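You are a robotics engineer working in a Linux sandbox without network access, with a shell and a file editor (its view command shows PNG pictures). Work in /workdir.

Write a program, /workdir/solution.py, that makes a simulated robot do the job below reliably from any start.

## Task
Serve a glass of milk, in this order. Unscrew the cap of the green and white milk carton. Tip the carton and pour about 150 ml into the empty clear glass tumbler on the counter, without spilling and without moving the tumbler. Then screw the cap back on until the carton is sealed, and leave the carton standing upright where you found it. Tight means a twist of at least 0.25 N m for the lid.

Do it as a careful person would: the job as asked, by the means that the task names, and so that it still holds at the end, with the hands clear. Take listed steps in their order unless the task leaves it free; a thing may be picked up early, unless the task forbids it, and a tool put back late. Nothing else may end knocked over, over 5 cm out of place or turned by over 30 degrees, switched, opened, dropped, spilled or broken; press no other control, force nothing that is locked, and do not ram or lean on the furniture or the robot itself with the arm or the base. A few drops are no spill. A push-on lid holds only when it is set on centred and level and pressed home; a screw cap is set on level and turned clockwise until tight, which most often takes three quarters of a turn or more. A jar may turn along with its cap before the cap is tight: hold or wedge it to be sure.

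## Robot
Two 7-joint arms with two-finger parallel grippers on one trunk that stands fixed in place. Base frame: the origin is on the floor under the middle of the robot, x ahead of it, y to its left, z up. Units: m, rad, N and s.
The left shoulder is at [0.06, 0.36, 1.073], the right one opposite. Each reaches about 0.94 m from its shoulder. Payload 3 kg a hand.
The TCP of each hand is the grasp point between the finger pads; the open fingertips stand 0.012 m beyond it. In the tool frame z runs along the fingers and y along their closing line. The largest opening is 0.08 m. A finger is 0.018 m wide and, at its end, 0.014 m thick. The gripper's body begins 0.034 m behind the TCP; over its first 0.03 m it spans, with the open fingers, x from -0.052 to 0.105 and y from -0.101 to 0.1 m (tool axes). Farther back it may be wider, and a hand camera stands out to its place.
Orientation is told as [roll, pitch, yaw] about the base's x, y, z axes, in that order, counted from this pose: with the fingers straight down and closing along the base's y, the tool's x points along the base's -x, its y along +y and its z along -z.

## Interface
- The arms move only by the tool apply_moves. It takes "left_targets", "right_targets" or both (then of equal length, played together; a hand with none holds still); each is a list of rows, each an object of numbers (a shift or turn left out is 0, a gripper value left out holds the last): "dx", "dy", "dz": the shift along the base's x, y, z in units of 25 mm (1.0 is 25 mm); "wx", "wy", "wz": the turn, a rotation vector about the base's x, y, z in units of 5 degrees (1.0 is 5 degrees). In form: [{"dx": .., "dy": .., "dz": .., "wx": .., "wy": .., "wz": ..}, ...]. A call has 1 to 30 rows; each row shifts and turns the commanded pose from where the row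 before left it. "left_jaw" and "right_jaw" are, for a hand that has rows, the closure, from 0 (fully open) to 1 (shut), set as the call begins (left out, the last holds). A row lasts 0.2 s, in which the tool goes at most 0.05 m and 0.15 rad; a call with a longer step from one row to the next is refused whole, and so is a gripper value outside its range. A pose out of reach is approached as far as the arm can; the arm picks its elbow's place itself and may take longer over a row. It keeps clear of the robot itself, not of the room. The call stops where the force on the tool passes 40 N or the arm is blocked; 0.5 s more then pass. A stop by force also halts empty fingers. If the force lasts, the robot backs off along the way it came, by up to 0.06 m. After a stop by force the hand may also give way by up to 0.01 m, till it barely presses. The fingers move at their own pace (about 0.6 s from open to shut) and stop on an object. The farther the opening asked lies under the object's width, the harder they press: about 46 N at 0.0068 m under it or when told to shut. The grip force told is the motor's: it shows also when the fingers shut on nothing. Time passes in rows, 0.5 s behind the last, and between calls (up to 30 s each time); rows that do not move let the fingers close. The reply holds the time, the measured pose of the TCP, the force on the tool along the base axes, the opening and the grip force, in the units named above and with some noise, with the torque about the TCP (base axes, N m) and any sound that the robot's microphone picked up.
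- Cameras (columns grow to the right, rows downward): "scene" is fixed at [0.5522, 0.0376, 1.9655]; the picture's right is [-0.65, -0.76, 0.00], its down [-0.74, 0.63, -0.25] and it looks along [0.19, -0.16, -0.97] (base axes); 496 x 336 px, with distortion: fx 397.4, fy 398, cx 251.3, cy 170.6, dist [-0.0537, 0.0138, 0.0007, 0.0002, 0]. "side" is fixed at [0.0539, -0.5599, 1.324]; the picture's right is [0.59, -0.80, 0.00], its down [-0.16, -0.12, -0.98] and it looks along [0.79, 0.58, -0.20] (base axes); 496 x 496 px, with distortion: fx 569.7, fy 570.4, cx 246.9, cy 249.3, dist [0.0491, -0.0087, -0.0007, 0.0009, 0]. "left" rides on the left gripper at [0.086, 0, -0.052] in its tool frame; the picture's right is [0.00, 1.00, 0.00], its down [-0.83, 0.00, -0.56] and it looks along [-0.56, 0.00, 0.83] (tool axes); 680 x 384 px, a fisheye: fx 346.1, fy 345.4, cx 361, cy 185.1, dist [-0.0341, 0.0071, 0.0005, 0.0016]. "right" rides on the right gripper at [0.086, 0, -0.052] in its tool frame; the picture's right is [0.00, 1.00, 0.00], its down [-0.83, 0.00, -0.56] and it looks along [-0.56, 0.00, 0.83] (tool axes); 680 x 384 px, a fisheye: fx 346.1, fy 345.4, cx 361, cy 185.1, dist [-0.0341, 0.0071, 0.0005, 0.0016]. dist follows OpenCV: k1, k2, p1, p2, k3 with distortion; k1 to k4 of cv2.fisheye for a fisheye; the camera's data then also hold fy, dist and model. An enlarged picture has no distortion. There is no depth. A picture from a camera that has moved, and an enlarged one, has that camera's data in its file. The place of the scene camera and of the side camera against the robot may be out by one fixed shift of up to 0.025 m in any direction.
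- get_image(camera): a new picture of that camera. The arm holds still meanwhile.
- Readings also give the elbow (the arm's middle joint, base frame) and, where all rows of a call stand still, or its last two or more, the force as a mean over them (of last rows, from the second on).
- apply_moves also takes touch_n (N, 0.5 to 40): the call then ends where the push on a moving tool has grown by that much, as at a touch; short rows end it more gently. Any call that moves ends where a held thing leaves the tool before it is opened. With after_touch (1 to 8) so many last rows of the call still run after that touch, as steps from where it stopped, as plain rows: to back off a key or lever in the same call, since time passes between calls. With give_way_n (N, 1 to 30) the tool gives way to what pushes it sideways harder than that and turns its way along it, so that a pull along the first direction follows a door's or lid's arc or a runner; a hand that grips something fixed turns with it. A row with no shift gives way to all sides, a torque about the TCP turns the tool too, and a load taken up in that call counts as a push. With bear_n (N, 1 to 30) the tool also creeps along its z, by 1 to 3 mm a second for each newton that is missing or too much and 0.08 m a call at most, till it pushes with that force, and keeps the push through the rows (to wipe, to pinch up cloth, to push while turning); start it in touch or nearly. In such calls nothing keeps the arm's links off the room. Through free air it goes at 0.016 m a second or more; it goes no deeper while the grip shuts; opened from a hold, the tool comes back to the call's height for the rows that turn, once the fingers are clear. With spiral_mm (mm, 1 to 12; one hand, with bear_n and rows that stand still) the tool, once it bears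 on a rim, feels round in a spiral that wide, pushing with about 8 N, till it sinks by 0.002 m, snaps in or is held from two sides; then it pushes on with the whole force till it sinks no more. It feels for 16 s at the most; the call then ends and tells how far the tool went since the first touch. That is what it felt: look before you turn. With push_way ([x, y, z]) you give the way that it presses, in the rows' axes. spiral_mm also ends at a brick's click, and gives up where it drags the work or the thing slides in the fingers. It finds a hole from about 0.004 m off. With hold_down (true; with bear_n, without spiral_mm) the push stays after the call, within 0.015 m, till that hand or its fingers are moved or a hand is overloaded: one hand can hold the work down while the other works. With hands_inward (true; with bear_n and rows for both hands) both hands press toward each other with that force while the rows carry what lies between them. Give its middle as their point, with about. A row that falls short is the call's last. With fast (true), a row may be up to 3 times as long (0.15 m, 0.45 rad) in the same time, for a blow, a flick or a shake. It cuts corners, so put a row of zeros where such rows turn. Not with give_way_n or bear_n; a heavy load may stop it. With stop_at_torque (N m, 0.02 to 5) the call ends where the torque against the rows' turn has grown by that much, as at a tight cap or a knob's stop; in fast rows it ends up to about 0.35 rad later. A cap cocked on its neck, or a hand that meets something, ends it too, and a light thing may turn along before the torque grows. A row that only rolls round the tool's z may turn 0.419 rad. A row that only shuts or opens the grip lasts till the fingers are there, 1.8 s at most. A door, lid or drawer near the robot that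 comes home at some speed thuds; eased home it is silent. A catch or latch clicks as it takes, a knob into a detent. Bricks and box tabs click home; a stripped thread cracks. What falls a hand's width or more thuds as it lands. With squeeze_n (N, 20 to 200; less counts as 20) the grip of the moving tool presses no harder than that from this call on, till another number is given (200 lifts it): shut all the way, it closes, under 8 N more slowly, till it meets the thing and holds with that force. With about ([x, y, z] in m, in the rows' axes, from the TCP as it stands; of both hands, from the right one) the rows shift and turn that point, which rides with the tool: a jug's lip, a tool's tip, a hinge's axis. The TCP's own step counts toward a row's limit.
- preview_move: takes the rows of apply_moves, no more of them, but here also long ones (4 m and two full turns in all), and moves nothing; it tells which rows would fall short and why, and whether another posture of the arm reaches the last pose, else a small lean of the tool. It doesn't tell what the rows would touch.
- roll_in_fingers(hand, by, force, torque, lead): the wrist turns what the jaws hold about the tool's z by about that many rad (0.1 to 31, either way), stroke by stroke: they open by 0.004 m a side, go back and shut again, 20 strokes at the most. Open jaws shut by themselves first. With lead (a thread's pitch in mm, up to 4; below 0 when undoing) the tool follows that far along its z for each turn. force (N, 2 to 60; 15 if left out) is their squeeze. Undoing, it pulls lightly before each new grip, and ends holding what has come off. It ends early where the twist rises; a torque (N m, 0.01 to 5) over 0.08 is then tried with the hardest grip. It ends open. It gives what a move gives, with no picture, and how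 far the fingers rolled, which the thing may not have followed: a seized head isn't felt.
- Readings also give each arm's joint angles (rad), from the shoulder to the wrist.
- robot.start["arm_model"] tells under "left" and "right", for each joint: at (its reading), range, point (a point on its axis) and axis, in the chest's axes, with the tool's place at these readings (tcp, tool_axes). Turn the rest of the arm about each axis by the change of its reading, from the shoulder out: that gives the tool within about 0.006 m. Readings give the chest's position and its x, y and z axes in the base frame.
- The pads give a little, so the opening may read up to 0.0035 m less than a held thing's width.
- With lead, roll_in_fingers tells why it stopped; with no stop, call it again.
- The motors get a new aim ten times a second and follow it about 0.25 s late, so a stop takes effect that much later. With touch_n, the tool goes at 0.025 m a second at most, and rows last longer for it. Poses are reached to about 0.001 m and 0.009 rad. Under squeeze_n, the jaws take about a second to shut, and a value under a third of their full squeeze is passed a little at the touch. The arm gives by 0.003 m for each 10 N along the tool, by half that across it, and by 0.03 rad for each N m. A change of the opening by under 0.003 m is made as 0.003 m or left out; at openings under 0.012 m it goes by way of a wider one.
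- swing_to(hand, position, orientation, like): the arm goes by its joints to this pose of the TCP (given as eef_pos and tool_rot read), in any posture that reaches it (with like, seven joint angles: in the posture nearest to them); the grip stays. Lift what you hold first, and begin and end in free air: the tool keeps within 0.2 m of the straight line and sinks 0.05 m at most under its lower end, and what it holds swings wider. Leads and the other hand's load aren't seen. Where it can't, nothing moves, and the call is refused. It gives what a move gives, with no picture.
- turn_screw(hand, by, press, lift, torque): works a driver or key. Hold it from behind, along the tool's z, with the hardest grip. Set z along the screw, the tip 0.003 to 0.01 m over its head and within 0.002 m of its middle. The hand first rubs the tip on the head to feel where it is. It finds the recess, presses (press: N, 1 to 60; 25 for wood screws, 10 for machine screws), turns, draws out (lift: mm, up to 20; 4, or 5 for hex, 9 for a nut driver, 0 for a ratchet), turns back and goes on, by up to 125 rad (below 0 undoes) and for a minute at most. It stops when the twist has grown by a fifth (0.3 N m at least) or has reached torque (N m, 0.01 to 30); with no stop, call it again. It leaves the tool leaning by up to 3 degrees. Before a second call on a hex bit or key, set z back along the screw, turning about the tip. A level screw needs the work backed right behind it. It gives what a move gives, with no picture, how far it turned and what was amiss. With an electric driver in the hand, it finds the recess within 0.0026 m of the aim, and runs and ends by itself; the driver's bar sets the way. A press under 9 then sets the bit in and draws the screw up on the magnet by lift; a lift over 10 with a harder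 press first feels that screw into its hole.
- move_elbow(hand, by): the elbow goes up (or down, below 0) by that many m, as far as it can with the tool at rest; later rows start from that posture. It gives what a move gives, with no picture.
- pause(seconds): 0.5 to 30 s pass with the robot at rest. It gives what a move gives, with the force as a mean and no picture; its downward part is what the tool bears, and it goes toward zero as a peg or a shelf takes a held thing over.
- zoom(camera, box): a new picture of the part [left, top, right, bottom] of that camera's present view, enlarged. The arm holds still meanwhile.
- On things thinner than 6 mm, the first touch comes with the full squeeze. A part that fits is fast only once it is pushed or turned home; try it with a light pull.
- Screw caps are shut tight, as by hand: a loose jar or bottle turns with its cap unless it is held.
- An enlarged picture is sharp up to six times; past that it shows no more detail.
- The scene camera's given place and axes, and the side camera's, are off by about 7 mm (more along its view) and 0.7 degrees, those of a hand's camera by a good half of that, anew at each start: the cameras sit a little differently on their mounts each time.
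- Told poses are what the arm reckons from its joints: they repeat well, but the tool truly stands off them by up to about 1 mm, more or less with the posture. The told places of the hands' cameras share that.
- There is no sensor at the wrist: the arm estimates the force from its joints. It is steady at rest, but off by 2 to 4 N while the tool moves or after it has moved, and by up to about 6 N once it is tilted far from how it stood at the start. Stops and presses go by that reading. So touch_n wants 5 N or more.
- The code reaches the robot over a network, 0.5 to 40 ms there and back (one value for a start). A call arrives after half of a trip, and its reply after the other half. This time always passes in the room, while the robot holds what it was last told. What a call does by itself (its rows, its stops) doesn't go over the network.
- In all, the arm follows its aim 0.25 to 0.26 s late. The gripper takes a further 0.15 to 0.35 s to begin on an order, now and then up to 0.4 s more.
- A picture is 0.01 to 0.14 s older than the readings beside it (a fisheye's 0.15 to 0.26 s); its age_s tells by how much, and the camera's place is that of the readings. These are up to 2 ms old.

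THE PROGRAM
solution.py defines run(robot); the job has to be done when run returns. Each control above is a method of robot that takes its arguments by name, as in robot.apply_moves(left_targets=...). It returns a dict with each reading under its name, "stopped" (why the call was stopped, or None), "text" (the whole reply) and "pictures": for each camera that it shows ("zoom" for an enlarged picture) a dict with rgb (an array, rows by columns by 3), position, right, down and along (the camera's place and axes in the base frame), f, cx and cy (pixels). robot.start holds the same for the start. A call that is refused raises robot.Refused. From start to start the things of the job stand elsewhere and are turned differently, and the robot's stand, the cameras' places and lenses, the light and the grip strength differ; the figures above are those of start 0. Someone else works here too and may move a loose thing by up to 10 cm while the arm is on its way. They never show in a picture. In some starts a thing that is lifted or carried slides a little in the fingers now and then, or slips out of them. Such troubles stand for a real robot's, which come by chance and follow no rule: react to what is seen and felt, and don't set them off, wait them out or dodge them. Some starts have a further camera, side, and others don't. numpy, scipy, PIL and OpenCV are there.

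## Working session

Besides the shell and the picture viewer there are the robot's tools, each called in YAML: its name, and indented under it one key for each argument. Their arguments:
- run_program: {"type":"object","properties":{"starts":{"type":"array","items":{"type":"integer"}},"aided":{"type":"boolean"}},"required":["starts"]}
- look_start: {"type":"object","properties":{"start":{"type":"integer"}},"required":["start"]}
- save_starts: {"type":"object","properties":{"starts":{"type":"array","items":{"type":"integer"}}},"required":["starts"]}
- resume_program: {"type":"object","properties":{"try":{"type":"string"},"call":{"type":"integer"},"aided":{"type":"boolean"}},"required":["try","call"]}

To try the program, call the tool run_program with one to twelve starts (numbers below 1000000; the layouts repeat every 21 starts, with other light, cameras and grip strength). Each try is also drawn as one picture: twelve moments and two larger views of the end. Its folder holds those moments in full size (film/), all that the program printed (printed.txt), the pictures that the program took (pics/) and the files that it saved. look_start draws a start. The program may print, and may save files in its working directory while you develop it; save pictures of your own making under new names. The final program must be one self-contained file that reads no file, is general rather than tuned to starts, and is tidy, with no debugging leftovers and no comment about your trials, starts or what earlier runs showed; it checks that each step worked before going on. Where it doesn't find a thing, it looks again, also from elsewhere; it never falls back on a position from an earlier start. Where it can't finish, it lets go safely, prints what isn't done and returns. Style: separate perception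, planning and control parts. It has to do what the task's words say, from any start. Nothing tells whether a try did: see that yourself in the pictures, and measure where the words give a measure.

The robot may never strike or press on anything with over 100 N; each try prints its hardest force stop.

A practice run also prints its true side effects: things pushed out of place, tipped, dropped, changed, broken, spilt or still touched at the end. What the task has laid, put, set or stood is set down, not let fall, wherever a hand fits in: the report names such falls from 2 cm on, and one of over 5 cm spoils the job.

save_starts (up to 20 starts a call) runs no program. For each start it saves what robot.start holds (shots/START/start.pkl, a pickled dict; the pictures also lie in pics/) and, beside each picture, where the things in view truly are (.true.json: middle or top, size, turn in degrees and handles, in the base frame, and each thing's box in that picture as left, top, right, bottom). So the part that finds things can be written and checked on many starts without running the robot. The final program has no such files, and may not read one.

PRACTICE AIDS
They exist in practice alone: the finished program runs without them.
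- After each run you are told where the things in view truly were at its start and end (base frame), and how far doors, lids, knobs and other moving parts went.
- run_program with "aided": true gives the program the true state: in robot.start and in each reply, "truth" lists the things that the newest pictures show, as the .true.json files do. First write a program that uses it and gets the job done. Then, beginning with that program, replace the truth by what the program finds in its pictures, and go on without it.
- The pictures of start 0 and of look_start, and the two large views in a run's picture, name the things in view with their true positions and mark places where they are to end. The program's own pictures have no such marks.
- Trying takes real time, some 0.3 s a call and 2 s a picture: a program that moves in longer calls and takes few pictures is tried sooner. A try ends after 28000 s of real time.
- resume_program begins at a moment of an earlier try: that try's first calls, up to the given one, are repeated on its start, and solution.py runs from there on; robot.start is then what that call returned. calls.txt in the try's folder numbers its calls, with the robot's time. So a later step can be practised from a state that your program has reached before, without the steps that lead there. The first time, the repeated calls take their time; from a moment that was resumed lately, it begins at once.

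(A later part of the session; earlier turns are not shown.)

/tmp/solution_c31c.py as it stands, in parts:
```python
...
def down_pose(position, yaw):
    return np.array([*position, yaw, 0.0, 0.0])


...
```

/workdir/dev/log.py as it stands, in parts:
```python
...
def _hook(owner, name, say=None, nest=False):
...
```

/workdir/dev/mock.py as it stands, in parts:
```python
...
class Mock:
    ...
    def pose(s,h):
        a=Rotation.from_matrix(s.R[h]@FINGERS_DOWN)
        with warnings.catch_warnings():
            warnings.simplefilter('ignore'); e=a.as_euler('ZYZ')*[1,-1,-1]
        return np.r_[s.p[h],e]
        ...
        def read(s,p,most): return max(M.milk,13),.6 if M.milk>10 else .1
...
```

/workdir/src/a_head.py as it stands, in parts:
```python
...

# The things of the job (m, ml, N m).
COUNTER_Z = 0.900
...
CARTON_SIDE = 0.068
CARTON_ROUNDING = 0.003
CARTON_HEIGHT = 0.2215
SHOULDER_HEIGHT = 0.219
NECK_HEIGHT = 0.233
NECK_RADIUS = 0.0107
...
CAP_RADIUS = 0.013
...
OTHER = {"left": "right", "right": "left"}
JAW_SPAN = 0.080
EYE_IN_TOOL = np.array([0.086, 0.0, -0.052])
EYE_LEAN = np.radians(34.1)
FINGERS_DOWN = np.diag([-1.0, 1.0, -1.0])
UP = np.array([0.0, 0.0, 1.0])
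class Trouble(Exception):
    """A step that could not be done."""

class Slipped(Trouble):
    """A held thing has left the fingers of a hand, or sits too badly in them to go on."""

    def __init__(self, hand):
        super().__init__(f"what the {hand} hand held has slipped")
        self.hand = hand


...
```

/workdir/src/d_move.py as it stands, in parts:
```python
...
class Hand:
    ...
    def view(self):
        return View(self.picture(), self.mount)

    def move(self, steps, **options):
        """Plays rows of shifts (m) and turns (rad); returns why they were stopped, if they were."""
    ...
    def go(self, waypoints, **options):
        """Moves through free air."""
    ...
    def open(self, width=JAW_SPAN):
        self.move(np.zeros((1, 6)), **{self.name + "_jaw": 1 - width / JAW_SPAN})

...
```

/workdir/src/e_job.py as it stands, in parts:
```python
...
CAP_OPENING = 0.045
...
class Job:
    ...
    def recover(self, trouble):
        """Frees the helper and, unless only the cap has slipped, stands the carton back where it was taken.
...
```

```bash
cd /workdir; cat src/d_move.py
```

```text
# ----------------------------------------------------------------------------- control: the hands

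class Hand:
    """Moves one hand and reads it.  While it carries the carton, its poses ride with the carton's slide."""

    def __init__(self, robot, name, readings, rest_posture):
        self.robot, self.name, self.readings, self.rest_posture = robot, name, readings, rest_posture
        self.aim = down_pose(self.read("eef_pos"), 0.0)
        self.slide, self.mount = np.zeros(4), np.zeros(6)

    def call(self, control, **arguments):
        reply = getattr(self.robot, control)(**arguments)
        self.readings.update(reply)
        return reply["stopped"]

    def read(self, what):
        return np.array(self.readings[f"{self.name}_{what}"], float)

    def picture(self):
        return self.robot.get_image(camera=self.name)["pictures"][self.name]

    def view(self):
        return View(self.picture(), self.mount)

    def move(self, steps, **options):
        """Plays rows of shifts (m) and turns (rad); returns why they were stopped, if they were."""
        rows = [dict(zip(("dx", "dy", "dz", "wx", "wy", "wz"), map(float, step)))
                for step in np.asarray(steps) / np.repeat([0.025, np.radians(5)], 3)]
        for first in range(0, len(rows), 30):
            stopped = self.call("apply_moves", **{self.name + "_targets": rows[first:first + 30]}, **options)
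            if stopped:
                return stopped

    def glide(self, goal, speed=0.2, spin=0.7, **options):
        """One straight, gently started move; returns why it was stopped, if it was."""
        shift, pivot = np.array([self.slide[0], 0, self.slide[1]]), turn([0, self.slide[2], 0])
        tool = Rotation.from_euler("xyz", self.read("tool_rot")).as_matrix() @ FINGERS_DOWN
        here, lag = self.read("eef_pos") + tool @ shift, turn_between(pose_axes(self.aim), tool @ pivot)
        yaw, pitch, roll = np.abs(goal - self.aim)[3:]
        angle = np.hypot(yaw + roll, pitch) + np.linalg.norm(lag)
        seconds = max(np.linalg.norm(goal[:3] - here) / speed, angle / spin, 0.01)
        count = int(np.ceil(seconds / 0.2)) + 2 * (seconds > 0.08)
        pace = np.minimum(np.minimum(np.arange(count) + 1, count - np.arange(count)), 3)
        share = np.concatenate([[0], np.cumsum(pace) / pace.sum()])[:, None]
        frames = turn((1 - share) * lag) @ pose_axes(self.aim + share * (goal - self.aim)) @ pivot.T
        places = here + share * (goal[:3] - here) - frames @ shift
        stopped = self.move(np.hstack([np.diff(places, axis=0), turn_between(frames[:-1], frames[1:])]), **options)
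        done = np.argmin(np.linalg.norm(places - self.read("eef_pos"), axis=1)) if stopped else -1
        self.aim = self.aim + share[done] * (goal - self.aim)
        return stopped

    def go(self, waypoints, **options):
        """Moves through free air."""
        for goal in np.atleast_2d(waypoints):
            stopped = self.glide(goal, **options)
            if stopped and "left the tool" in stopped:
                raise Slipped(self.name)
            if stopped:
                raise Trouble(f"the {self.name} hand was {stopped}")

    def view_from(self, pose, **options):
        self.go(pose, **options)
        return self.view()

    def lower(self, goal, beyond=0.005):
        """Goes down till it meets something; that is expected at the goal."""
        for _ in range(3):
            stopped = self.glide(shifted(goal, -beyond * UP), speed=0.015, touch_n=6)
            if not stopped or self.aim[2] < goal[2] + 0.006:
                return

    def nudge(self, up):
        """Asks the tool a little way up or down, and returns how far it rose."""
        before = self.read("eef_pos")[2]
        self.move([[0, 0, up / 4, 0, 0, 0]] * 4)
        return self.read("eef_pos")[2] - before

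    def rise(self, height):
        self.go(shifted(self.aim, max(height - self.aim[2], 0) * UP))

    def swing(self, pose, posture):
        with warnings.catch_warnings():
            warnings.simplefilter("ignore")
            angles = Rotation.from_matrix(pose_axes(pose) @ FINGERS_DOWN).as_euler("xyz")
        stopped = self.call("swing_to", hand=self.name, position=pose[:3].tolist(), orientation=angles.tolist(),
                            like=posture.tolist())
        if stopped:
            raise Trouble(f"the {self.name} hand was {stopped}")
        self.aim = pose.copy()

    def swing_to_rest(self):
        self.swing(rest_pose(self.name), self.rest_posture)

    def rest(self):
        """Goes straight to the rest pose, and there takes the posture from which its paths are planned."""
        self.go(rest_pose(self.name))
        if np.abs(self.read("joint angles") - self.rest_posture).max() > 0.15:
            self.swing_to_rest()

    def open(self, width=JAW_SPAN):
        self.move(np.zeros((1, 6)), **{self.name + "_jaw": 1 - width / JAW_SPAN})

    def shut(self):
        self.open(0.0)

    def holds(self, width):
        return -0.005 < self.read("width") - width < 0.003

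    def adopt_pose(self, last_joint):
        """Takes the present pose, fingers down, as the aim after the robot has turned the wrist by itself."""
        yaw = self.aim[3] + SIDE[self.name] * (self.read("joint angles")[6] - last_joint)
        self.aim = down_pose(self.read("eef_pos"), yaw + wrapped(self.read("tool_rot")[2] - yaw))
```

```bash
cd /workdir; sed -n 1,330p src/e_job.py
```

```text
# ----------------------------------------------------------------------------- control: the job

ATTEMPTS = 6                # at each step of the job
CAP_OPENING = 0.045
CAP_HOLD = 0.006            # from the neck's top up to the TCP that holds the shut cap
TIGHT = SEALED_TORQUE + 0.19
FULLEST_ML, EMPTIEST_ML = 930.0, 20.0       # in the carton
LEAST_ML, MOST_ML = WANTED_ML - 25, WANTED_ML + 25      # in the glass
STOP_DELAY = 0.15           # from the last picture of a pour till the milk stops rising
RISE_ML = 15.0              # what runs into the glass between two pictures of a pour


class Job:
    """The steps of the job.  Each starts from what is done so far, so it can be taken up again after a trouble."""

    def __init__(self, robot):
        self.robot, self.readings = robot, dict(robot.start)
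        self.planner = Planner(robot.start)
        self.hands = {name: Hand(robot, name, self.readings, self.planner.rest[name]) for name in HANDS}
        self.scene = self.overview = self.plan = self.holder = self.helper = None
        self.holders = HANDS    # the hands that may hold the carton; the cap is left on the other one's side
        self.home = None        # foot and yaw of the carton where it was first taken
        self.stands = False     # whether the carton was last seen to stand where the scene has it
        self.grip = None        # follows the carton in the fingers while it is held
        self.is_open = False    # whether the cap is off
        self.sealed = True      # whether it is on and tight
        self.cap_place = None   # where it lies, if that is known
        self.milk = 0.0

    def serve(self):
        if self.persist(self.open_carton, "unscrew the cap"):
            self.persist(self.pour, "pour the milk")
        else:
            print("Not done: pour the milk.")
        self.persist(self.close_carton, "screw the cap on")
        self.persist(self.put_back, "put the carton back")
        print(f"The glass holds about {self.milk:.0f} ml.")

    def persist(self, step, words):
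        """Tries a step a few times, and tells whether it was done."""
        for _ in range(ATTEMPTS):
            try:
                step()
                return True
            except (Trouble, self.robot.Refused) as trouble:
                print(f"An attempt to {words} was broken off: {trouble}.")
                with contextlib.suppress(Trouble, self.robot.Refused):
                    self.recover(trouble)
        print(f"Not done: {words}.")
        return False

    def recover(self, trouble):
        """Frees the helper and, unless only the cap has slipped, stands the carton back where it was taken.

        A carton that has slipped may rest on the counter, so it is first lifted anew.
        """
        if self.plan is None:
            return
        if self.is_open and self.helper.holds(2 * CAP_RADIUS):
            self.park_cap()
        self.withdraw_helper()
        slipped = trouble.hand if isinstance(trouble, Slipped) else None
        if slipped == self.helper.name:
            return
        if self.grip and self.holder.holds(CARTON_SIDE):
            if slipped:
                self.holder.slide = self.holder.slide - [CARRY_LIFT + 0.002, 0, 0, 0]
                self.holder.go(self.holder.aim)
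            self.holder.go(self.way_back(), speed=0.08)
            self.set_down(self.plan.reach, askew=True)
        else:
            self.release()
            self.holder.rise(self.plan.reach[0, 2])
            self.holder.swing_to_rest()

    # Looking round.

    def overhead(self):
        return View(self.robot.get_image(camera="scene")["pictures"]["scene"])

    def survey(self):
        """Finds the counter, the carton and the glass through both hand cameras.

        A faint find counts only once a look from elsewhere has given the same place.
        """
        faint = []
        repeated = lambda place: any(np.linalg.norm(place - other) < 0.005 for other in faint)
        for aside in np.array([(0, 0, 0), (-0.03, 0.04, 0.01), (0.02, -0.03, 0.03)]):
            for hand in self.hands.values():
                hand.rest()
            self.overview, pictures = self.overhead(), []
            for hand in self.hands.values():
                for pose in survey_poses(hand.name):
                    hand.go(shifted(pose, aside * [1, SIDE[hand.name], 1]))
                    pictures.append((hand.name, hand.picture()))
                hand.rest()
            calibration = calibrate(pictures)
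            if calibration is None:
                continue
            mounts, views, spots = calibration
            (x, y, yaw), quality = find_carton(views)
            carton, earlier = np.array([x, y, COUNTER_Z]), self.scene.carton_yaw if self.scene else 0.0
            yaw = earlier + wrapped(yaw - earlier, np.pi / 2)
            glass, margin = ((self.scene.glass, np.inf) if self.milk
                             else find_glass(views, carton_corners(carton, yaw)))
            if quality > (0.25 if repeated(carton) else 0.38) and (margin > 1.2 or repeated(glass)):
                for hand in self.hands.values():
                    hand.mount = mounts[hand.name]
                self.scene, self.stands = Scene(find_edge(views, spots), carton, yaw, glass, spots), True
                return
            faint += [carton, glass]
        raise Trouble("the carton or the glass is not found")

    # The carton in the holder's fingers.

    def hold_carton(self):
        """Takes the carton, unless it is held, and brings it to where the helper reaches its cap."""
        for _ in range(3):
            if not self.grip:
                self.move_carton(lambda: self.planner.plan(self.scene, self.holders))
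        if not self.grip:
            raise Trouble("no good place for the carton is found")

    def move_carton(self, planned):
        """Looks, takes the carton as then planned and carries it; stands it down again if the plan says so."""
        doubted = None
        for _ in range(4):
            self.survey()
            plan = planned()
            if plan is None:
                raise Trouble("no way to hold the carton is found")
            self.plan, self.holder, self.helper = plan, self.hands[plan.holder], self.hands[OTHER[plan.holder]]
            if self.take_carton(confirmed=doubted is not None and np.linalg.norm(self.scene.carton - doubted) < 0.003):
                self.carry(plan.carry)
                if plan.leave is not None:
                    self.set_down(plan.leave)
                return
            doubted = self.scene.carton
            if self.holder.aim[2] < plan.reach[0, 2]:
                self.holder.go(plan.reach[1::-1], speed=0.1)
            self.holder.swing_to_rest()
        raise Trouble("the carton could not be taken")

    def take_carton(self, confirmed):
        self.holder.open()
        self.holder.swing(self.plan.reach[0], self.plan.ready_posture)
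        if self.reach_carton(confirmed):
            self.holder.shut()
            if self.holder.holds(CARTON_SIDE):
                self.home, self.stands = self.home or (self.scene.carton, self.scene.carton_yaw), False
                self.grip = GripWatch(self.holder.view(), self.plan.reach[2], self.plan.neck)
                return True
            self.holder.open()
        return False

    def reach_carton(self, confirmed):
        """Brings the open fingers round the carton, as long as it is seen to stay in its place."""
        ready, stand_off, grasp = self.plan.reach
        for pose, speed in ((stand_off, 0.15), ((stand_off + grasp) / 2, 0.1), (grasp, 0.05)):
            if not confirmed and not carton_unmoved(self.overview, self.overhead(), self.scene.carton):
                return False
            self.holder.go(pose, speed=speed)
            if not confirmed and pose is stand_off:
                if not carton_seen_at(self.holder.view(), self.scene.carton, grasp[3]):
                    return False
        return True

    def check_grip(self):
        """Measures how the carton sits in the fingers and makes up for a slide; tells whether there was one."""
        picture = self.holder.picture()
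        likeness = self.grip.update(picture)
        up, forward, angle, _ = self.grip.slide
        askew = np.hypot(up, forward) > 0.012 or abs(angle) > np.radians(10)
        if likeness < 0.45 or askew or not self.holder.holds(CARTON_SIDE):
            raise Slipped(self.holder.name)
        ends = self.plan.neck - [[0, 0, 0], [NECK_HEIGHT, 0, 0]]
        moved = np.linalg.norm(slid(ends, self.grip.slide) - slid(ends, self.holder.slide), axis=1).max() > 0.002
        if moved:
            self.grip.learn(picture)
            self.holder.slide = self.grip.slide
            self.holder.go(self.holder.aim, speed=0.05, spin=0.3)
        return moved

    def carry(self, waypoints):
        for pose in np.atleast_2d(waypoints):
            self.holder.go(pose, speed=0.08, spin=0.4)
            self.check_grip()

    def way_back(self):
        return self.planner.way_back(self.plan, self.scene, self.holder.aim, self.holder.read("joint angles"))

    def release(self):
        self.holder.open()
        self.grip, self.holder.slide = None, np.zeros(4)

    def set_down(self, poses, askew=False):
        """Lowers the carton from just over the last of the reach poses, lets go and backs away along them.

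        A carton that sat askew is squeezed straight once more.  It may still lean on a finger and be dragged
        along, so its place counts as unknown till the next survey.
        """
        ready, stand_off, grasp = poses
        self.holder.lower(grasp, 0.03 if askew else 0.008)
        self.release()
        if askew:
            self.holder.shut()
            self.holder.open()
        self.scene.carton = in_base(grasp, self.plan.neck)[0] - NECK_HEIGHT * UP
        self.scene.carton_yaw += grasp[3] - self.plan.reach[2, 3]
        view = self.holder.view_from(stand_off, speed=0.08)
        self.stands = not askew and carton_seen_at(view, self.scene.carton, grasp[3])
        self.holder.go(ready)
        self.holder.swing_to_rest()

    def put_back(self):
        if self.grip:
            self.carry(self.way_back())
            self.set_down(self.plan.reach)
        for _ in range(3):
            if self.home and not self.stands:
                self.survey()
            if not self.home or (np.linalg.norm(self.scene.carton - self.home[0]) < 0.015
                                 and abs(self.scene.carton_yaw - self.home[1]) < np.radians(12)):
                return
            self.move_carton(lambda: self.planner.homing(self.scene, *self.home))
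        raise Trouble("the carton is not seen in its place")

    # The cap.

    def cap_yaws(self):
        """The two opposite yaws of the helper between which it works on the cap, the lower first."""
        return sorted(self.plan.cap_yaw + SIDE[self.helper.name] * np.radians([60, -120]))

    def sight_neck(self):
        """The top of the neck, as the mean of two opposite views, in which the camera's errors cancel."""
        self.check_grip()
        guess = in_base(self.holder.aim, self.plan.neck)[0]
        for height in (HOVER, HOVER, HOVER - 0.01, HOVER + 0.015):
            sights = [find_spout([self.helper.view_from(down_pose(guess + height * UP, yaw))], guess, not self.is_open)
                      for yaw in self.cap_yaws()]
            (first, second), qualities = zip(*sights)
            if not self.check_grip() and np.mean(qualities) > 0.25 and np.linalg.norm(first - second) < 0.010:
                return np.append((first + second)[:2] / 2, guess[2])
        raise Trouble("the neck of the carton is not seen")

    def withdraw_helper(self):
        self.helper.open(CAP_OPENING)
        self.helper.rise(min(self.helper.aim[2] + 0.12, COUNTER_Z + CAP_TOP + 0.11))
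        self.helper.rest()

    def open_carton(self):
        if self.is_open:
            return
        self.hold_carton()
        helper, yaw = self.helper, self.plan.cap_yaw
        helper.open(CAP_OPENING)
        helper.go(down_pose(in_base(self.holder.aim, self.plan.neck)[0] + 2 * HOVER * UP, yaw))
        neck = self.sight_neck()
        helper.go(down_pose(neck + HOVER * UP, yaw))
        helper.go(down_pose(neck + CAP_HOLD * UP, yaw), speed=0.04)
        self.sealed = False
        for _ in range(2):
            last_joint = helper.read("joint angles")[6]
            stopped = helper.call("roll_in_fingers", hand=helper.name, by=-9.0, force=40, lead=-THREAD_PITCH_MM)
            helper.adopt_pose(last_joint)
            if stopped and "come off" in stopped:
                break
        else:
            raise Trouble("the cap does not come off")
        self.is_open, self.holders = True, [self.holder.name]
        helper.go(down_pose(neck + HOVER * UP, helper.aim[3]), speed=0.04)
        self.park_cap()
        self.withdraw_helper()

    def cap_route(self, places):
        route, cost = self.planner.cap_route(self.plan, self.scene, places, self.holder.read("joint angles"))
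        if cost >= BLOCKED:
            raise Trouble("the place of the cap is out of reach")
        return route

    def park_cap(self):
        """Sets the held cap on the counter, and leaves the open fingers just over it."""
        route = self.cap_route(parking_places(self.scene, self.helper.name))[:-1]
        self.cap_place = None
        self.helper.rise(route[0, 2])
        self.helper.go(route)
        self.helper.lower(shifted(route[-1], -CARRY_LIFT * UP))
        self.helper.open(CAP_OPENING)
        self.helper.go(route[-1], speed=0.05)
        self.cap_place = find_cap(self.helper.view(), np.append(route[-1, :2], COUNTER_Z), 0.02)

    def search_cap(self):
        """Looks over the helper's side of the counter for a cap whose place is not known."""
        side = SIDE[self.helper.name]
        middle = np.array([self.scene.edge + 0.1, 0.35 * side, COUNTER_Z])
        for forward, outward in ((0.06, 0.0), (0.12, -0.1), (0.12, 0.08)):
            view = self.helper.view_from(shifted(rest_pose(self.helper.name), [forward, outward * side, 0]))
            place = find_cap(view, middle, 0.28)
            if place is not None and place[0] > self.scene.edge:
                self.helper.rest()
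                return place
        raise Trouble("the cap is not found")

    def fetch_cap(self):
        """Takes the cap from the counter; the fingers first close in from the side, to centre it."""
        helper = self.helper
        for _ in range(4):
            expected = self.search_cap() if self.cap_place is None else self.cap_place
            self.cap_place = None
            route = self.cap_route([expected])
            helper.go(route[:-1])
            self.cap_place = find_cap(helper.view(), expected, 0.11)
            if self.cap_place is not None and np.linalg.norm(self.cap_place - expected) < 0.02:
                for pose, width in zip(route[-2:], (2 * CAP_RADIUS + 0.002, 0.0)):
                    helper.open(CAP_OPENING)
                    helper.go(down_pose(self.cap_place + CAP_GRIP * UP, pose[3]), speed=0.04)
                    helper.open(width)
                if helper.holds(2 * CAP_RADIUS):
                    self.cap_place = None
                    helper.go(route[-1], speed=0.05)
                    helper.go(route[-2::-1])
                    return
            self.withdraw_helper()
        raise Trouble("the cap could not be taken")

    def start_thread(self, neck):
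        """Sets the cap on the neck and turns it under a light push; a pull then tells whether the thread holds.
```

```bash
cd /workdir; sed -n 330,800p src/e_job.py
```

```text
        A cap that has stayed on the rim is set on again, a little to the side.
        """
        helper, yaw = self.helper, self.cap_yaws()[1]
        for place in np.vstack([neck, circle(neck, 0.0014, 6), circle(neck, 0.0025, 12)[1::2]]):
            helper.go(down_pose(place + (CAP_GRIP + 0.003) * UP, yaw), speed=0.04)
            last_joint = helper.read("joint angles")[6]
            helper.move(np.zeros((5, 6)), bear_n=6)
            helper.move([[0, 0, 0, 0, 0, -0.14]] * 10, bear_n=6, stop_at_torque=0.35)
            helper.nudge(0.004)
            holds = helper.nudge(0.008) < 0.0058
            if holds:
                helper.nudge(-0.0095)
            helper.adopt_pose(last_joint)
            if not helper.holds(2 * CAP_RADIUS):
                raise Slipped(helper.name)
            if holds:
                return True
        return False

    def tighten(self):
        """Turns the cap home in strokes and lets go of it; returns how far it went (rad).

        Both hands feel the twist, in opposite ways, and their mean is steadier than either.
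        """
        helper, (low, high) = self.helper, self.cap_yaws()
        moment = lambda: (helper.read("moment")[2] - self.holder.read("moment")[2]) / 2
        turned = high - helper.aim[3]
        for _ in range(5):
            slack, twist, yaw, last_joint = [moment()], 0.0, helper.aim[3], helper.read("joint angles")[6]
            while yaw > low and twist < TIGHT:
                step = np.radians(8 if twist < 0.15 else 4)
                helper.move([[0, 0, -step / (2 * np.pi) * THREAD_PITCH_MM / 1000, 0, 0, -step]])
                yaw, turned, twist = yaw - step, turned + step, moment() - np.median(slack)
                if twist < 0.15:
                    slack.append(moment())
            loaded = moment()
            helper.open(CAP_OPENING)
            helper.adopt_pose(last_joint)
            if twist >= TIGHT and loaded - moment() > SEALED_TORQUE + 0.05:
                return turned
            helper.go(down_pose(helper.aim[:3], high))
            helper.shut()
            if not helper.holds(2 * CAP_RADIUS):
                break
        raise Trouble("the cap does not get tight")

    def close_carton(self):
        """Screws the cap on.  One that gets tight too early sits cocked, and is taken off and set on anew."""
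        for _ in range(3):
            if self.sealed:
                return
            self.open_carton()
            self.hold_carton()
            self.fetch_cap()
            if self.start_thread(self.sight_neck()):
                self.is_open = False
                self.sealed = self.tighten() > np.radians(150)
            else:
                self.park_cap()
            self.withdraw_helper()
        if not self.sealed:
            raise Trouble("the cap does not take the thread")

    # The pour.

    def pour(self):
        for again in (False, True):
            if self.milk > LEAST_ML:
                return
            self.hold_carton()
            posture = self.holder.read("joint angles")
            way = self.planner.pouring(self.holder.name, self.scene, self.holder.aim, posture, self.plan.neck)
            if way.cost >= BLOCKED:
                raise Trouble("the glass is out of reach")
            views = [self.helper.view_from(pose) for pose in way.watch[1:]]
            if not glass_seen_at(views, self.scene.glass):
                raise Trouble("the glass is not seen in its place")
            self.visit_glass(way, None if again else find_rim(views[1], self.scene.glass))
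            self.helper.go(way.watch[1])
            self.helper.rest()
        if self.milk <= LEAST_ML:
            raise Trouble(f"the glass has got {self.milk:.0f} ml")

    def visit_glass(self, way, rim):
        """Brings the carton to the glass, pours if the rim has stayed as it was seen, and comes back."""
        for reached in (1, 2):
            self.carry(way.approach[reached])
            if rim:
                foot, quality = find_rim(self.helper.view(), self.scene.glass)
                if quality < 0.7 * rim[1] or np.linalg.norm(foot - rim[0]) > 0.005:
                    break
        else:
            self.fill_glass(lambda tilt: pour_pose(self.holder.name, self.scene.glass, way.yaw, tilt, self.plan.neck))
        self.carry(way.approach[reached - 1::-1])

    def fill_glass(self, pose_at):
        holder, left = self.holder, FULLEST_ML
        tilt = lambda: abs(holder.aim[5] - np.pi)
        try:
            self.carry([pose_at(angle) for angle in np.radians([18, 36])])
            gauge = LevelGauge(self.helper.view(), self.scene.glass)
            for _ in range(3):
                left = self.tip(gauge, pose_at, left)
                holder.go(pose_at(max(tilt() - np.radians(30), np.radians(36))))
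                holder.call("pause", seconds=1.0)
                level, clearness = gauge.read(self.helper.picture(), self.milk + 65)
                self.milk = level if clearness > gauge.CLEAR else self.milk
                if self.milk > WANTED_ML - 12 or left <= EMPTIEST_ML:
                    break
                left += 60
        finally:
            holder.go([pose_at(angle) for angle in np.linspace(tilt(), 0, 4)[1:]], spin=0.5)
        self.check_grip()
        if self.milk > MOST_ML:
            print("Too much milk was poured.")

    def tip(self, gauge, pose_at, left):
        """Tilts on, step by step, till the milk is about to reach its mark; left is what the carton holds at a tilt."""
        times, levels = [], []
        for step in itertools.count():
            if left <= EMPTIEST_ML or self.milk >= WANTED_ML:
                return left
            left -= 25 if self.milk < 60 else 10
            self.holder.go(pose_at(tilt_holding(left)))
            level, clearness = gauge.read(self.helper.picture(), max([self.milk, *levels]) + 65)
            if clearness > gauge.CLEAR or len(levels) >= 3:
                self.milk = level if clearness > gauge.CLEAR else self.milk + RISE_ML
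                times.append(self.readings["clock"])
                levels.append(self.milk)
            elif step % 3 == 2:
                self.check_grip()
            if len(levels) >= 3:
                rate, level = np.polyfit(np.array(times[-4:]) - times[-1], levels[-4:], 1)
                spare = (WANTED_ML - level) / max(rate, 5.0) - STOP_DELAY
                if spare < 0.75:
                    time.sleep(max(spare, 0.0))
                    return left


def run(robot):
    Job(robot).serve()
```

```bash
cd /workdir; ls dev; cat dev/mock.py; cat dev/log.py; cat dev/sum.sh; ls runs | tail -30
```

```text
again.py
base.py
build.sh
cal.pkl
capdrop.py
ctl.py
dump.py
dump2.py
e1.py
e2.py
e3.py
gauges.pkl
hands.py
lib.py
log.py
mock.py
mont.py
necks.pkl
pitch.py
seat.py
seat0.py
sum.sh
t1.py
t10.py
t11.py
t12.py
t13.py
t14.py
t15.py
t16.py
t17.py
t18.py
t19.py
t2.py
t20.py
t21.py
t22.py
t23.py
t24.py
t25.py
t26.py
t27.py
t28.py
t29.py
t3.py
t30.py
t31.py
t32.py
t33.py
t34.py
t35.py
t36.py
t37.py
t38.py
t39.py
t4.py
t40.py
t41.py
t42.py
t43.py
t44.py
t45.py
t46.py
t47.py
t48.py
t49.py
t5.py
t50.py
t51.py
t52.py
t53.py
t6.py
t60.py
t61.py
t7.py
t8.py
t9.py
x1.py
"""Kinematic stand-in for the robot: checks row limits, reach and clearances along whatever the job executes."""
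import sys
from lib import *
exec(compile(open('/workdir/src/e_job.py').read(),'e_job','exec'))
import lib
class Refused(Exception): pass
class Mock:
    Refused=Refused
    def __init__(s,start,events=()):
        s.start,s.sc=true_scene(start) if start<21 else __import__('t26').rand_scene(start-1000); s.home=(s.sc.carton.copy(),s.sc.carton_yaw); s.P=Planner(s.start); s.events=list(events); s.t=0; s.n=0
        s.q={h:s.P.arms[h].home.copy() for h in HANDS}; s.p={h:np.array(s.start[h+'_eef_pos']) for h in HANDS}; s.R={h:FINGERS_DOWN.copy() for h in HANDS}
        s.w={h:.08 for h in HANDS}; s.cap=None; s.capin=None; s.holder=None; s.milk=0; s.fill=700; s.thread=280.; s.worst={}; s.job=None; s.Mz=0; s.seat=None
    def where(s):
        f=sys._getframe(); o=[]
        while f:
            if f.f_code.co_filename=='e_job' and f.f_code.co_name not in('serve','persist','run','<listcomp>','<lambda>'): o.append(f.f_code.co_name)
            f=f.f_back
        return '/'.join(o[::-1])
    def fire(s,kind):
        w=s.where()
        for e in s.events:
            if e[0]==kind and e[1] in w:
                if e[2]>0: e[2]-=1; return False
                s.events.remove(e); print('   event',kind,'in',w); return True
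    def reply(s,stopped=None):
        r=dict(clock=s.t,stopped=stopped,text='')
        for h in HANDS:
            with warnings.catch_warnings():
                warnings.simplefilter('ignore'); rot=Rotation.from_matrix(s.R[h]@FINGERS_DOWN).as_euler('xyz')
            r.update({h+'_eef_pos':s.p[h].tolist(),h+'_tool_rot':rot.tolist(),h+'_width':s.w[h],h+'_joint angles':s.q[h].tolist(),h+'_moment':[0,0,-s.Mz if h==s.holder else s.Mz],
                      h+'_contact_force':[0,0,8. if h==s.holder and s.seat is not None and s.capin and s.thread>30 and s.p[s.capin][2]>s.seat+.004 else 0.]})
        return r
    def pose(s,h):
        a=Rotation.from_matrix(s.R[h]@FINGERS_DOWN)
        with warnings.catch_warnings():
            warnings.simplefilter('ignore'); e=a.as_euler('ZYZ')*[1,-1,-1]
        return np.r_[s.p[h],e]
    def check(s,h):
        arm=s.P.arms[h]; path,free=arm.follow(s.q[h],s.pose(h)[None,None]); s.q[h]=path[0,-1]
        c,r=body_balls(arm,path,s.pose(h)[None,None]); keep=np.ones(len(r),bool)
        w=s.where()
        if 'cap' in w.split('/')[-1] : keep[-6:]=False
        gap=room_gaps(s.sc,c[:,:,keep],r[keep])[0][0]; o=HANDS[h=='left']
        apart=gap_between(c[:,:,:-6],r[:-6],*[x[...,:-6,:] if x.ndim>1 else x[:-6] for x in body_balls(s.P.arms[o],s.q[o],s.pose(o))])[0]
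        for k,v in (('free',free[0]),('gap',gap),('apart',apart)):
            if v<s.worst.get(k,(9,))[0]: s.worst[k]=(round(float(v),3),h,w)
    def apply_moves(s,**k):
        h='left' if 'left_targets' in k else 'right'; rows=k[h+'_targets']; s.n+=1; assert 1<=len(rows)<=30
        rows=np.array([[r[x] for x in('dx','dy','dz','wx','wy','wz')] for r in rows])*np.repeat([.025,np.radians(5)],3)
        for r in rows:
            pure=not r[:3].any() and np.linalg.norm(np.cross(r[3:],s.R[h][:,2]))<1e-3
            if np.linalg.norm(r[:3])>.05 or np.linalg.norm(r[3:])>(.419 if pure else .15): raise AssertionError(f'row too long {r} in {s.where()}')
        if h+'_jaw' in k:
            was=s.w[h]; w=(1-k[h+'_jaw'])*.08; s.w[h]=w
            if w>0:
                if s.holder==h:
                    s.holder=None; c=s.p[h]+s.R[h]@s.rel; s.sc.carton=np.r_[c[:2],.9]; s.sc.carton_yaw=s.yaw0+np.arctan2(s.R[h][1,2],s.R[h][0,2])
                if s.capin==h:
                    s.capin=None; s.Mz=0
                    if s.p[h][2]<.93: s.cap=np.r_[s.p[h][:2],.9]
            elif abs(s.R[h][2,2])<.5:
                assert was>.075; s.holder=h; s.w[h]=.0665; s.rel=(s.sc.carton-s.p[h])@s.R[h]; s.yaw0=s.sc.carton_yaw-np.arctan2(s.R[h][1,2],s.R[h][0,2])
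            elif s.cap is None or np.linalg.norm(s.cap[:2]-s.p[h][:2])<.01: s.capin=h; s.cap=None; s.w[h]=.026
        if 'bear_n' in k and s.capin==h and s.thread<=0: s.seat=None if s.fire('miss') else s.p[h][2]
        for r in rows:
            s.p[h]=s.p[h]+r[:3]*(.35 if s.capin==h and s.seat is not None and s.thread>30 else 1); s.R[h]=turn(r[3:])@s.R[h]; s.t+=.2; s.check(h)
            if s.capin==h and s.seat is not None: s.thread-=np.degrees(r[5]); s.Mz=max(0,(s.thread-270)*.026)
            if s.holder:
                tilt=np.arccos(np.clip(s.R[s.holder][2,0],-1,1)); vols=np.arange(20,931,5.); held=np.interp(tilt,tilt_holding(vols)[::-1],vols[::-1])
                s.milk+=max(s.fill-s.milk-held,0)*.2/3
        s.t+=.5
        if s.capin==h and s.thread<=0 and s.fire('drop'):
            s.capin=None; s.w[h]=0; s.cap=np.array([s.sc.edge+.08,s.p[h][1],.9]); return s.reply('the held thing left the tool')
        return s.reply()
    def swing_to(s,hand,position,orientation,like):
        s.p[hand]=np.array(position); s.R[hand]=Rotation.from_euler('xyz',orientation).as_matrix()@FINGERS_DOWN; s.q[hand]=np.array(like); s.t+=3; s.check(hand); return s.reply()
    def roll_in_fingers(s,hand,**k):
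        s.thread=0; s.seat=None; s.capin=hand; s.w[hand]=.026; s.t+=30
        for _ in range(10): s.R[hand]=turn([0,0,.1])@s.R[hand]; s.check(hand)
        return s.reply('it has come off its thread')
    def pause(s,seconds): s.t+=seconds; return s.reply()
    def get_image(s,camera): return dict(pictures={camera:camera})
def play(start,events=()):
    M=Mock(start,[list(e) for e in events]); g=globals()
    class V:
        def __init__(s,p,m=None): s.position=M.p.get(p)
    class W:
        def __init__(s,*a): s.slide=np.zeros(4)
        def learn(s,p): pass
        def update(s,p):
            if M.fire('slide'): s.slide=np.array([-.004,.001,.1,0])
            return 0.2 if M.fire('slip') else .9
    class G:
        CLEAR=.35
        def __init__(s,*a): pass
        def read(s,p,most): return max(M.milk,13),.6 if M.milk>10 else .1
    def unmoved(*a):
        if M.fire('move'): M.sc.carton=M.sc.carton+[0,.05,0]; return False
        return True
    def glass(*a,**k): return M.sc.glass.copy(),2.
    def seen(v,foot):
        if M.fire('glass'): M.sc.glass=M.sc.glass+[0,-.05,0]
        return np.linalg.norm(foot-M.sc.glass)<.01
    def cap(v,guess,reach):
        if M.fire('capmove'): M.cap=M.cap+[.03,.05,0]
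        return M.cap if M.cap is not None and np.abs(M.cap-guess).max()<reach else None
    new=dict(View=V,GripWatch=W,LevelGauge=G,calibrate=lambda p:({h:0 for h in HANDS},[],M.sc.bare),find_carton=lambda v:([*M.sc.carton[:2],wrapped(M.sc.carton_yaw,np.pi/2)],.6),find_glass=glass,glass_seen_at=seen,
        find_edge=lambda *a:M.sc.edge,carton_unmoved=unmoved,carton_seen_at=lambda *a:True,find_spout=lambda v,gs,c:(gs,.7),find_cap=cap,find_rim=lambda v,gl:(gl,.1 if M.fire('rim') else .6))
    g.update(new); vars(lib).update(new)
    time.sleep=lambda t:None
    run(M); print(start,events,f't={M.t:.0f} calls {M.n} milk {M.milk:.0f} thread {M.thread:.0f} held {M.holder} off {np.round(M.sc.carton-M.home[0],3)[:2]} {M.sc.carton_yaw-M.home[1]:.2f} left {M.events}\n     ',M.worst,flush=True)
if __name__=='__main__':
    if sys.argv[1]=='ev':
        for ev in ([('move','reach',1)],[('slip','hold_carton',0)],[('slip','sight',1)],[('slip','visit',1)],[('slip','tip',0)],[('slip','close_carton/sight',0)],[('slip','put_back',1)],[('slide','sight',1),('slide','visit',1)],
                   [('drop','park',2)],[('drop','fetch',4)],[('capmove','fetch',0)],[('miss','start',0)]*2,[('glass','pour',0)],[('rim','visit',1)]): play(int(sys.argv[2]),ev)
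    else:
        for s in sys.argv[1:]: play(int(s))


# ---- development only
import pickle, sys, functools
np.set_printoptions(precision=4, suppress=True, linewidth=220)
_out = open("log.txt", "w"); _print = print; _stack = []; _S = [None]; _J = [None]
def print(*a):
    _print(*a, file=_out, flush=True)
    if not str(a[0]).startswith((" ", "#")): _print(*a)
def _log(*a): print(" " * len(_stack) + f" [{_S[0].n} {_S[0].clock:.1f}]", *a)
class Spy:
    def __init__(s, robot): s._r = robot; s.start = robot.start; s.Refused = robot.Refused; s.n = 0; s.rec = []; s.truth = {}; s.clock = 0; s.said = None; s._note("start", {}, robot.start)
    def _note(s, name, kw, rep):
        t0 = time.process_time()
        for t in rep.get("truth") or []: s.truth[t["name"]] = t
        s.clock = rep.get("clock", s.clock)
        s.rec.append(dict(n=s.n, name=name, tag="/".join(_stack), kw=kw, rep={k: v for k, v in rep.items() if k != "pictures"}, pics=dict(rep.get("pictures") or {})))
    def __getattr__(s, name):
        def call(**kw):
            s.n += 1
            try: rep = getattr(s._r, name)(**kw)
            except s.Refused as e: _log("REFUSED", name, e); raise
            s._note(name, kw, rep)
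            if rep.get("stopped"): _log(name, "STOP:", rep['stopped'][:110])
            for l in rep["text"].split("\n"):
                if not l.startswith(("left", "right", "chest", "clock", "stopped")) and name not in ("get_image", "zoom") and l != s.said:
                    _log(name, "text:", l[:160])
                    if l.startswith("stops so far"): s.said = l
            return rep
        return call
def _t(name):
    t = _S[0].truth.get(name)
    return np.array(t["centre"]) if t else np.full(3, np.nan)
def _tt(name):
    t = _S[0].truth.get(name)
    return f"{name} {t['centre']} y{t['yaw']} t{t['tilt']}" if t else ""
def _mm(v): return np.round(np.asarray(v) * 1000, 1)
def _hook(owner, name, say=None, nest=False):
    f = owner[name] if isinstance(owner, dict) else getattr(owner, name)
    @functools.wraps(f)
    def g(*a, **k):
        if nest: _log(">", name); _stack.append(name)
        t0 = time.process_time()
        try: r = f(*a, **k)
        except Exception as e:
            if nest: _log("!", name, repr(e)[:150])
            raise
        finally:
            if nest: _stack.pop()
        if say:
            try: _log(name, say(r, *a, **k), f"({time.process_time() - t0:.1f}s)" if time.process_time() - t0 > 0.25 else "")
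            except Exception as e: _log(name, "say failed", repr(e))
        return r
    owner.__setitem__(name, g) if isinstance(owner, dict) else setattr(owner, name, g)
_g = globals()
for _n in "survey move_carton take_carton reach_carton carry recover set_down put_back open_carton park_cap search_cap fetch_cap close_carton pour visit_glass fill_glass tip".split(): _hook(Job, _n, nest=True)
_hook(Job, "sight_neck", lambda r, j: f"{r} carton-true err {_mm(r - _t('milk carton') - [0, 0, .117])} {_tt('lid')} {_tt('milk carton')}", True)
_hook(Job, "start_thread", lambda r, j, neck: f"{r} {_tt('lid')}", True)
_hook(Job, "tighten", lambda r, j: f"{np.degrees(r):.0f} deg", True)
_hook(_g, "calibrate", lambda r, p: f"{len(r[2])} spots {_mm(r[0]['left'])} {_mm(r[0]['right'])}")
_hook(_g, "find_carton", lambda r, v: f"{r[0]} q={r[1]:.2f} err {_mm(r[0][:2] - _t('milk carton')[:2])} {_tt('milk carton')}")
_hook(_g, "find_glass", lambda r, *a, **k: f"{r[0]} m={r[1]:.2f} err {_mm((r[0] - _t('tumbler'))[:2])}")
_hook(_g, "glass_seen_at", lambda r, *a: f"{r}")
_hook(_g, "find_edge", lambda r, *a: f"{r:.3f}")
_hook(_g, "carton_unmoved", lambda r, *a: f"{r} {_tt('milk carton') if not r else ''}")
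_hook(_g, "carton_seen_at", lambda r, *a: f"{r} {_tt('milk carton')}")
_hook(_g, "find_rim", lambda r, v, g: f"{_mm(r[0] - g)} q={r[1]:.2f}")
_hook(_g, "find_spout", lambda r, v, g, c: f"{_mm(r[0] - g)} q={r[1]:.2f}")
_hook(_g, "find_cap", lambda r, v, g, c: f"{r} off {None if r is None else _mm((r - g)[:2])} {_tt('lid')}")
_hook(GripWatch, "update", lambda r, w, p: f"q={r:.2f} {_mm(w.slide[:2])} {np.degrees(w.slide[2]):.1f} {_tt('milk carton')}")
_hook(LevelGauge, "read", lambda r, w, p, most: f"{r[0]:.0f} ml q={r[1]:.2f} tilt {np.degrees(abs(_J[0].holder.aim[5] - np.pi)):.1f} age {p.get('age_s')} Fz {_J[0].holder.read('contact_force')[2]}")
for _n in ("plan", "homing"): _hook(Planner, _n, lambda r, *a, **k: r and f"{r.holder} cost {r.cost:.2f} neck {r.neck[0]:.3f} yaw {np.degrees(r.reach[0, 3]):.0f} end {r.carry[-1, :4]} cap_yaw {r.cap_yaw:.2f} move {r.leave is not None}")
_hook(Hand, "lower", lambda r, h, goal, beyond=0: f"{h.name} ends {_mm(h.read('eef_pos') - goal[:3])} F {h.read('contact_force')}")
_hook(Hand, "nudge", lambda r, h, up: f"{up} -> {r * 1000:.1f} {_tt('lid')} {_tt('milk carton')}")
_hook(Hand, "swing", lambda r, h, pose, q: f"{h.name} off {h.read('joint angles') - q}")
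_hook(Hand, "shut", lambda r, h: f"{h.name} {h.read('width')} {h.read('finger_force')}")
_move = Hand.move
def _moved(h, steps, **k):
    r = _move(h, steps, **k)
    if _stack and _stack[-1] in ("start_thread", "tighten"):
        j = _J[0]; _log("   z", h.read("eef_pos"), round(np.degrees(h.read("tool_rot")[2])), h.read("contact_force"), "Mz", h.read("moment")[2], "| A", j.holder.read("contact_force")[2], j.holder.read("moment")[2], k)
    return r
Hand.move = _moved
_glide = Hand.glide
def _glided(h, goal, **k):
    r = _glide(h, goal, **k)
    e = h.read("eef_pos") - goal[:3]
    if not r and not h.slide.any() and np.linalg.norm(e) > 0.004: _log("MISS", h.name, _mm(e), goal, h.read("joint angles"))
    return r
Hand.glide = _glided
def run(robot):
    spy = _S[0] = Spy(robot)
    try:
        _J[0] = Job(spy); _J[0].serve()
    except Exception:
        import traceback; print(traceback.format_exc())
    finally:
        for r in spy.rec: r["pics"] = {c: dict(p, rgb=cv2.imencode(".png", np.ascontiguousarray(p["rgb"]))[1]) for c, p in r["pics"].items()}
        pickle.dump(spy.rec, open("rec.pkl", "wb")); _log("end")
#!/bin/bash
cd /workdir/runs
for r in "$@"; do echo "== $r"
grep -E "^ *\[[0-9. ]+\] (! |REFUSED|MISS|plan |homing |tighten |start_thread |carton_unmoved False|carton_seen_at False|> recover)|^Not|^The|Traceback|STOP" $r/log.txt | grep -v -E "come off|as was asked" | sed 's/^ *//' | cut -c1-200
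grep " read " $r/log.txt | tail -1 | sed 's/^ *//'
echo "rises:" $(grep "nudge 0.008" $r/log.txt | awk '{print $6}') "| max swing off" $(grep " swing " $r/log.txt | python -c "
import sys,re
print(max(abs(float(x)) for l in sys.stdin for x in re.findall(r'-?\d+\.\d*',l.split('off')[1].split(']')[0])))") "| min grip q" $(grep " update " $r/log.txt | sed 's/.*q=//' | cut -c1-4 | sort | head -1) "| last slide" $(grep " update " $r/log.txt | tail -1 | sed 's/.*q=//;s/milk.*//')
done
039_start217
039_start218
039_start219
039_start220
039_start221
039_start222
039_start223
039_start224
040_start203
040_start207
040_start219
040_start221
041_start214
041_start216
041_start219
041_start224
042_start225
042_start226
042_start227
042_start228
042_start229
042_start230
042_start231
042_start232
042_start233
042_start234
042_start235
042_start236
043_start235
044_start235
```

```bash
cd /workdir; grep -n "squeeze\|finger_force" src/*.py | head; cat runs/042_start235/printed.txt | head -40; sed -n 30,70p runs/042_start235/calls.txt | cut -c1-220
```

```text
src/e_job.py:201:        A carton that sat askew is squeezed straight once more.  It may still lean on a finger and be dragged
An attempt to pour the milk was broken off: what the right hand held has slipped.
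An attempt to pour the milk was broken off: the carton or the glass is not found.
An attempt to pour the milk was broken off: the carton or the glass is not found.
An attempt to pour the milk was broken off: the carton or the glass is not found.
An attempt to pour the milk was broken off: the carton or the glass is not found.
An attempt to pour the milk was broken off: the carton or the glass is not found.
Not done: pour the milk.
An attempt to screw the cap on was broken off: the carton or the glass is not found.
An attempt to screw the cap on was broken off: the carton or the glass is not found.
An attempt to screw the cap on was broken off: the carton or the glass is not found.
An attempt to screw the cap on was broken off: the carton or the glass is not found.
An attempt to screw the cap on was broken off: the carton or the glass is not found.
An attempt to screw the cap on was broken off: the carton or the glass is not found.
Not done: screw the cap on.
An attempt to put the carton back was broken off: the carton or the glass is not found.
An attempt to put the carton back was broken off: the carton or the glass is not found.
An attempt to put the carton back was broken off: the carton or the glass is not found.
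An attempt to put the carton back was broken off: the carton or the glass is not found.
An attempt to put the carton back was broken off: the carton or the glass is not found.
An attempt to put the carton back was broken off: the carton or the glass is not found.
Not done: put the carton back.
The glass holds about 0 ml.
30 66.4 s get_image
31 68.7 s apply_moves
32 68.7 s get_image
33 68.8 s get_image
34 70.5 s apply_moves
35 70.5 s get_image
36 72.9 s apply_moves
37 74.5 s apply_moves
38 75.6 s apply_moves
39 78.0 s apply_moves
40 80.9 s apply_moves
41 84.2 s swing_to
42 84.9 s apply_moves
43 85.7 s apply_moves
44 85.7 s get_image
45 88.0 s apply_moves
46 88.0 s get_image
47 90.0 s apply_moves
48 90.0 s get_image
49 92.7 s apply_moves
50 92.8 s get_image
51 99.1 s apply_moves
52 99.1 s get_image
53 101.5 s apply_moves
54 101.5 s get_image
55 107.6 s apply_moves
56 109.0 s swing_to
57 111.3 s apply_moves
58 111.3 s get_image
59 113.3 s apply_moves
60 113.3 s get_image
61 116.0 s apply_moves
62 116.1 s get_image
63 122.4 s apply_moves
64 122.4 s get_image
65 124.8 s apply_moves
66 124.8 s get_image
67 130.9 s apply_moves
68 132.3 s swing_to
69 138.4 s apply_moves
70 139.1 s apply_moves
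```

```bash
cd /workdir; python - <<'P'
import re
def sub(f,a,b,n=1):
    s=open(f).read(); assert s.count(a)==n,(f,a,s.count(a)); open(f,'w').write(s.replace(a,b))
sub('src/a_head.py','''# The things of the job (m, ml, N m).''','''# The things of the job (m, ml, N, N m).''')
sub('src/a_head.py','''CARTON_HEIGHT = 0.2215
''','''CARTON_HEIGHT = 0.2215
CARTON_SQUEEZE = 40.0       # carries it when full, and does not dent its card
''')
sub('src/a_head.py','''JAW_SPAN = 0.080
''','''JAW_SPAN = 0.080
FULL_SQUEEZE = 200.0
''')
sub('src/a_head.py','''class Slipped(Trouble):''','''class Missing(Trouble):
    """A thing is not found, even from other points of view."""


class Slipped(Trouble):''')
sub('src/d_move.py','''    def open(self, width=JAW_SPAN):
        self.move(np.zeros((1, 6)), **{self.name + "_jaw": 1 - width / JAW_SPAN})

    def shut(self):
        self.open(0.0)

    def holds(self, width):
        return -0.005 < self.read("width") - width < 0.003
''','''    def open(self, width=JAW_SPAN, **options):
        self.move(np.zeros((1, 6)), **{self.name + "_jaw": 1 - width / JAW_SPAN}, **options)

    def shut(self, squeeze=FULL_SQUEEZE):
        self.open(0.0, squeeze_n=squeeze)

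    def holds(self, width):
        return 0.81 * width < self.read("width") < width + 0.003

    def is_empty(self):
        return self.read("width") < 0.01
''')
sub('src/e_job.py','''                with contextlib.suppress(Trouble, self.robot.Refused):
                    self.recover(trouble)
''','''                if isinstance(trouble, Missing):
                    break
                with contextlib.suppress(Trouble, self.robot.Refused):
                    self.recover(trouble)
''')
sub('src/e_job.py','''if self.grip and self.holder.holds(CARTON_SIDE):''','''if self.grip and not self.holder.is_empty():''')
sub('src/e_job.py','''raise Trouble("the carton or the glass is not found")''','''raise Missing("the carton or the glass is not found")''')
sub('src/e_job.py','''            self.holder.shut()
''','''            self.holder.shut(CARTON_SQUEEZE)
''',2)
sub('src/e_job.py','''                for pose, width in zip(route[-2:], (2 * CAP_RADIUS + 0.002, 0.0)):
                    helper.open(CAP_OPENING)
                    helper.go(down_pose(self.cap_place + CAP_GRIP * UP, pose[3]), speed=0.04)
                    helper.open(width)
''','''                across, along = (down_pose(self.cap_place + CAP_GRIP * UP, pose[3]) for pose in route[-2:])
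                helper.open(CAP_OPENING)
                helper.go(across, speed=0.04)
                helper.open(2 * CAP_RADIUS + 0.002)
                helper.open(CAP_OPENING)
                helper.go(along, speed=0.04)
                helper.shut()
''')
sub('dev/log.py','''_hook(Hand, "shut", lambda r, h:''','''_hook(Hand, "shut", lambda r, h, *a:''')
P
grep -n "roll_in_fingers" src/*.py; dev/build.sh dev/log.py; cd dev; OMP_NUM_THREADS=1 timeout 550 python mock.py ev 3 2>&1 | cut -c1-200 | grep -v "^      {"
```

```text
src/e_job.py:268:            stopped = helper.call("roll_in_fingers", hand=helper.name, by=-9.0, force=40, lead=-THREAD_PITCH_MM)
 1758 10520 88541 solution.py
   event move in open_carton/hold_carton/move_carton/take_carton/reach_carton
The glass holds about 143 ml.
3 [('move', 'reach', 1)] t=352 calls 159 milk 143 thread 288 held None off [-0.    0.05] -0.00 left []
   event slip in open_carton/hold_carton/move_carton/carry/check_grip
An attempt to unscrew the cap was broken off: what the left hand held has slipped.
The glass holds about 143 ml.
3 [('slip', 'hold_carton', 0)] t=370 calls 174 milk 143 thread 288 held None off [-0. -0.] -0.00 left []
   event slip in open_carton/sight_neck/check_grip
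An attempt to unscrew the cap was broken off: what the left hand held has slipped.
The glass holds about 143 ml.
3 [('slip', 'sight', 1)] t=400 calls 181 milk 143 thread 288 held None off [-0. -0.] -0.00 left []
   event slip in pour/visit_glass/carry/check_grip
An attempt to pour the milk was broken off: what the left hand held has slipped.
The glass holds about 143 ml.
3 [('slip', 'visit', 1)] t=394 calls 181 milk 143 thread 288 held None off [-0. -0.] -0.00 left []
   event slip in pour/visit_glass/fill_glass/tip/check_grip
An attempt to pour the milk was broken off: what the left hand held has slipped.
The glass holds about 143 ml.
3 [('slip', 'tip', 0)] t=406 calls 189 milk 143 thread 288 held None off [-0. -0.] -0.00 left []
   event slip in close_carton/sight_neck/check_grip
An attempt to screw the cap on was broken off: what the left hand held has slipped.
The glass holds about 143 ml.
3 [('slip', 'close_carton/sight', 0)] t=421 calls 197 milk 143 thread 288 held None off [-0. -0.] -0.00 left []
   event slip in put_back/carry/check_grip
An attempt to put the carton back was broken off: what the left hand held has slipped.
The glass holds about 143 ml.
3 [('slip', 'put_back', 1)] t=346 calls 163 milk 143 thread 288 held None off [-0. -0.] -0.00 left []
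   event slide in open_carton/sight_neck/check_grip
   event slide in pour/visit_glass/carry/check_grip
The glass holds about 144 ml.
3 [('slide', 'sight', 1), ('slide', 'visit', 1)] t=301 calls 144 milk 144 thread 288 held None off [-0.009 -0.011] -0.00 left []
   event drop in open_carton/park_cap
An attempt to unscrew the cap was broken off: what the right hand held has slipped.
The glass holds about 143 ml.
3 [('drop', 'park', 2)] t=283 calls 139 milk 143 thread 288 held None off [-0. -0.] -0.00 left []
   event drop in close_carton/fetch_cap
An attempt to screw the cap on was broken off: what the right hand held has slipped.
The glass holds about 143 ml.
3 [('drop', 'fetch', 4)] t=321 calls 159 milk 143 thread 288 held None off [-0. -0.] -0.00 left []
   event capmove in close_carton/fetch_cap
The glass holds about 143 ml.
3 [('capmove', 'fetch', 0)] t=303 calls 147 milk 143 thread 288 held None off [-0. -0.] -0.00 left []
   event miss in close_carton/start_thread
   event miss in close_carton/start_thread
The glass holds about 143 ml.
3 [('miss', 'start', 0), ('miss', 'start', 0)] t=298 calls 146 milk 143 thread 288 held None off [-0. -0.] -0.00 left []
   event glass in pour
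An attempt to pour the milk was broken off: the glass is not seen in its place.
The glass holds about 143 ml.
3 [('glass', 'pour', 0)] t=389 calls 178 milk 143 thread 288 held None off [-0. -0.] -0.00 left []
   event rim in pour/visit_glass
The glass holds about 143 ml.
3 [('rim', 'visit', 1)] t=314 calls 149 milk 143 thread 288 held None off [-0. -0.] -0.00 left []
```

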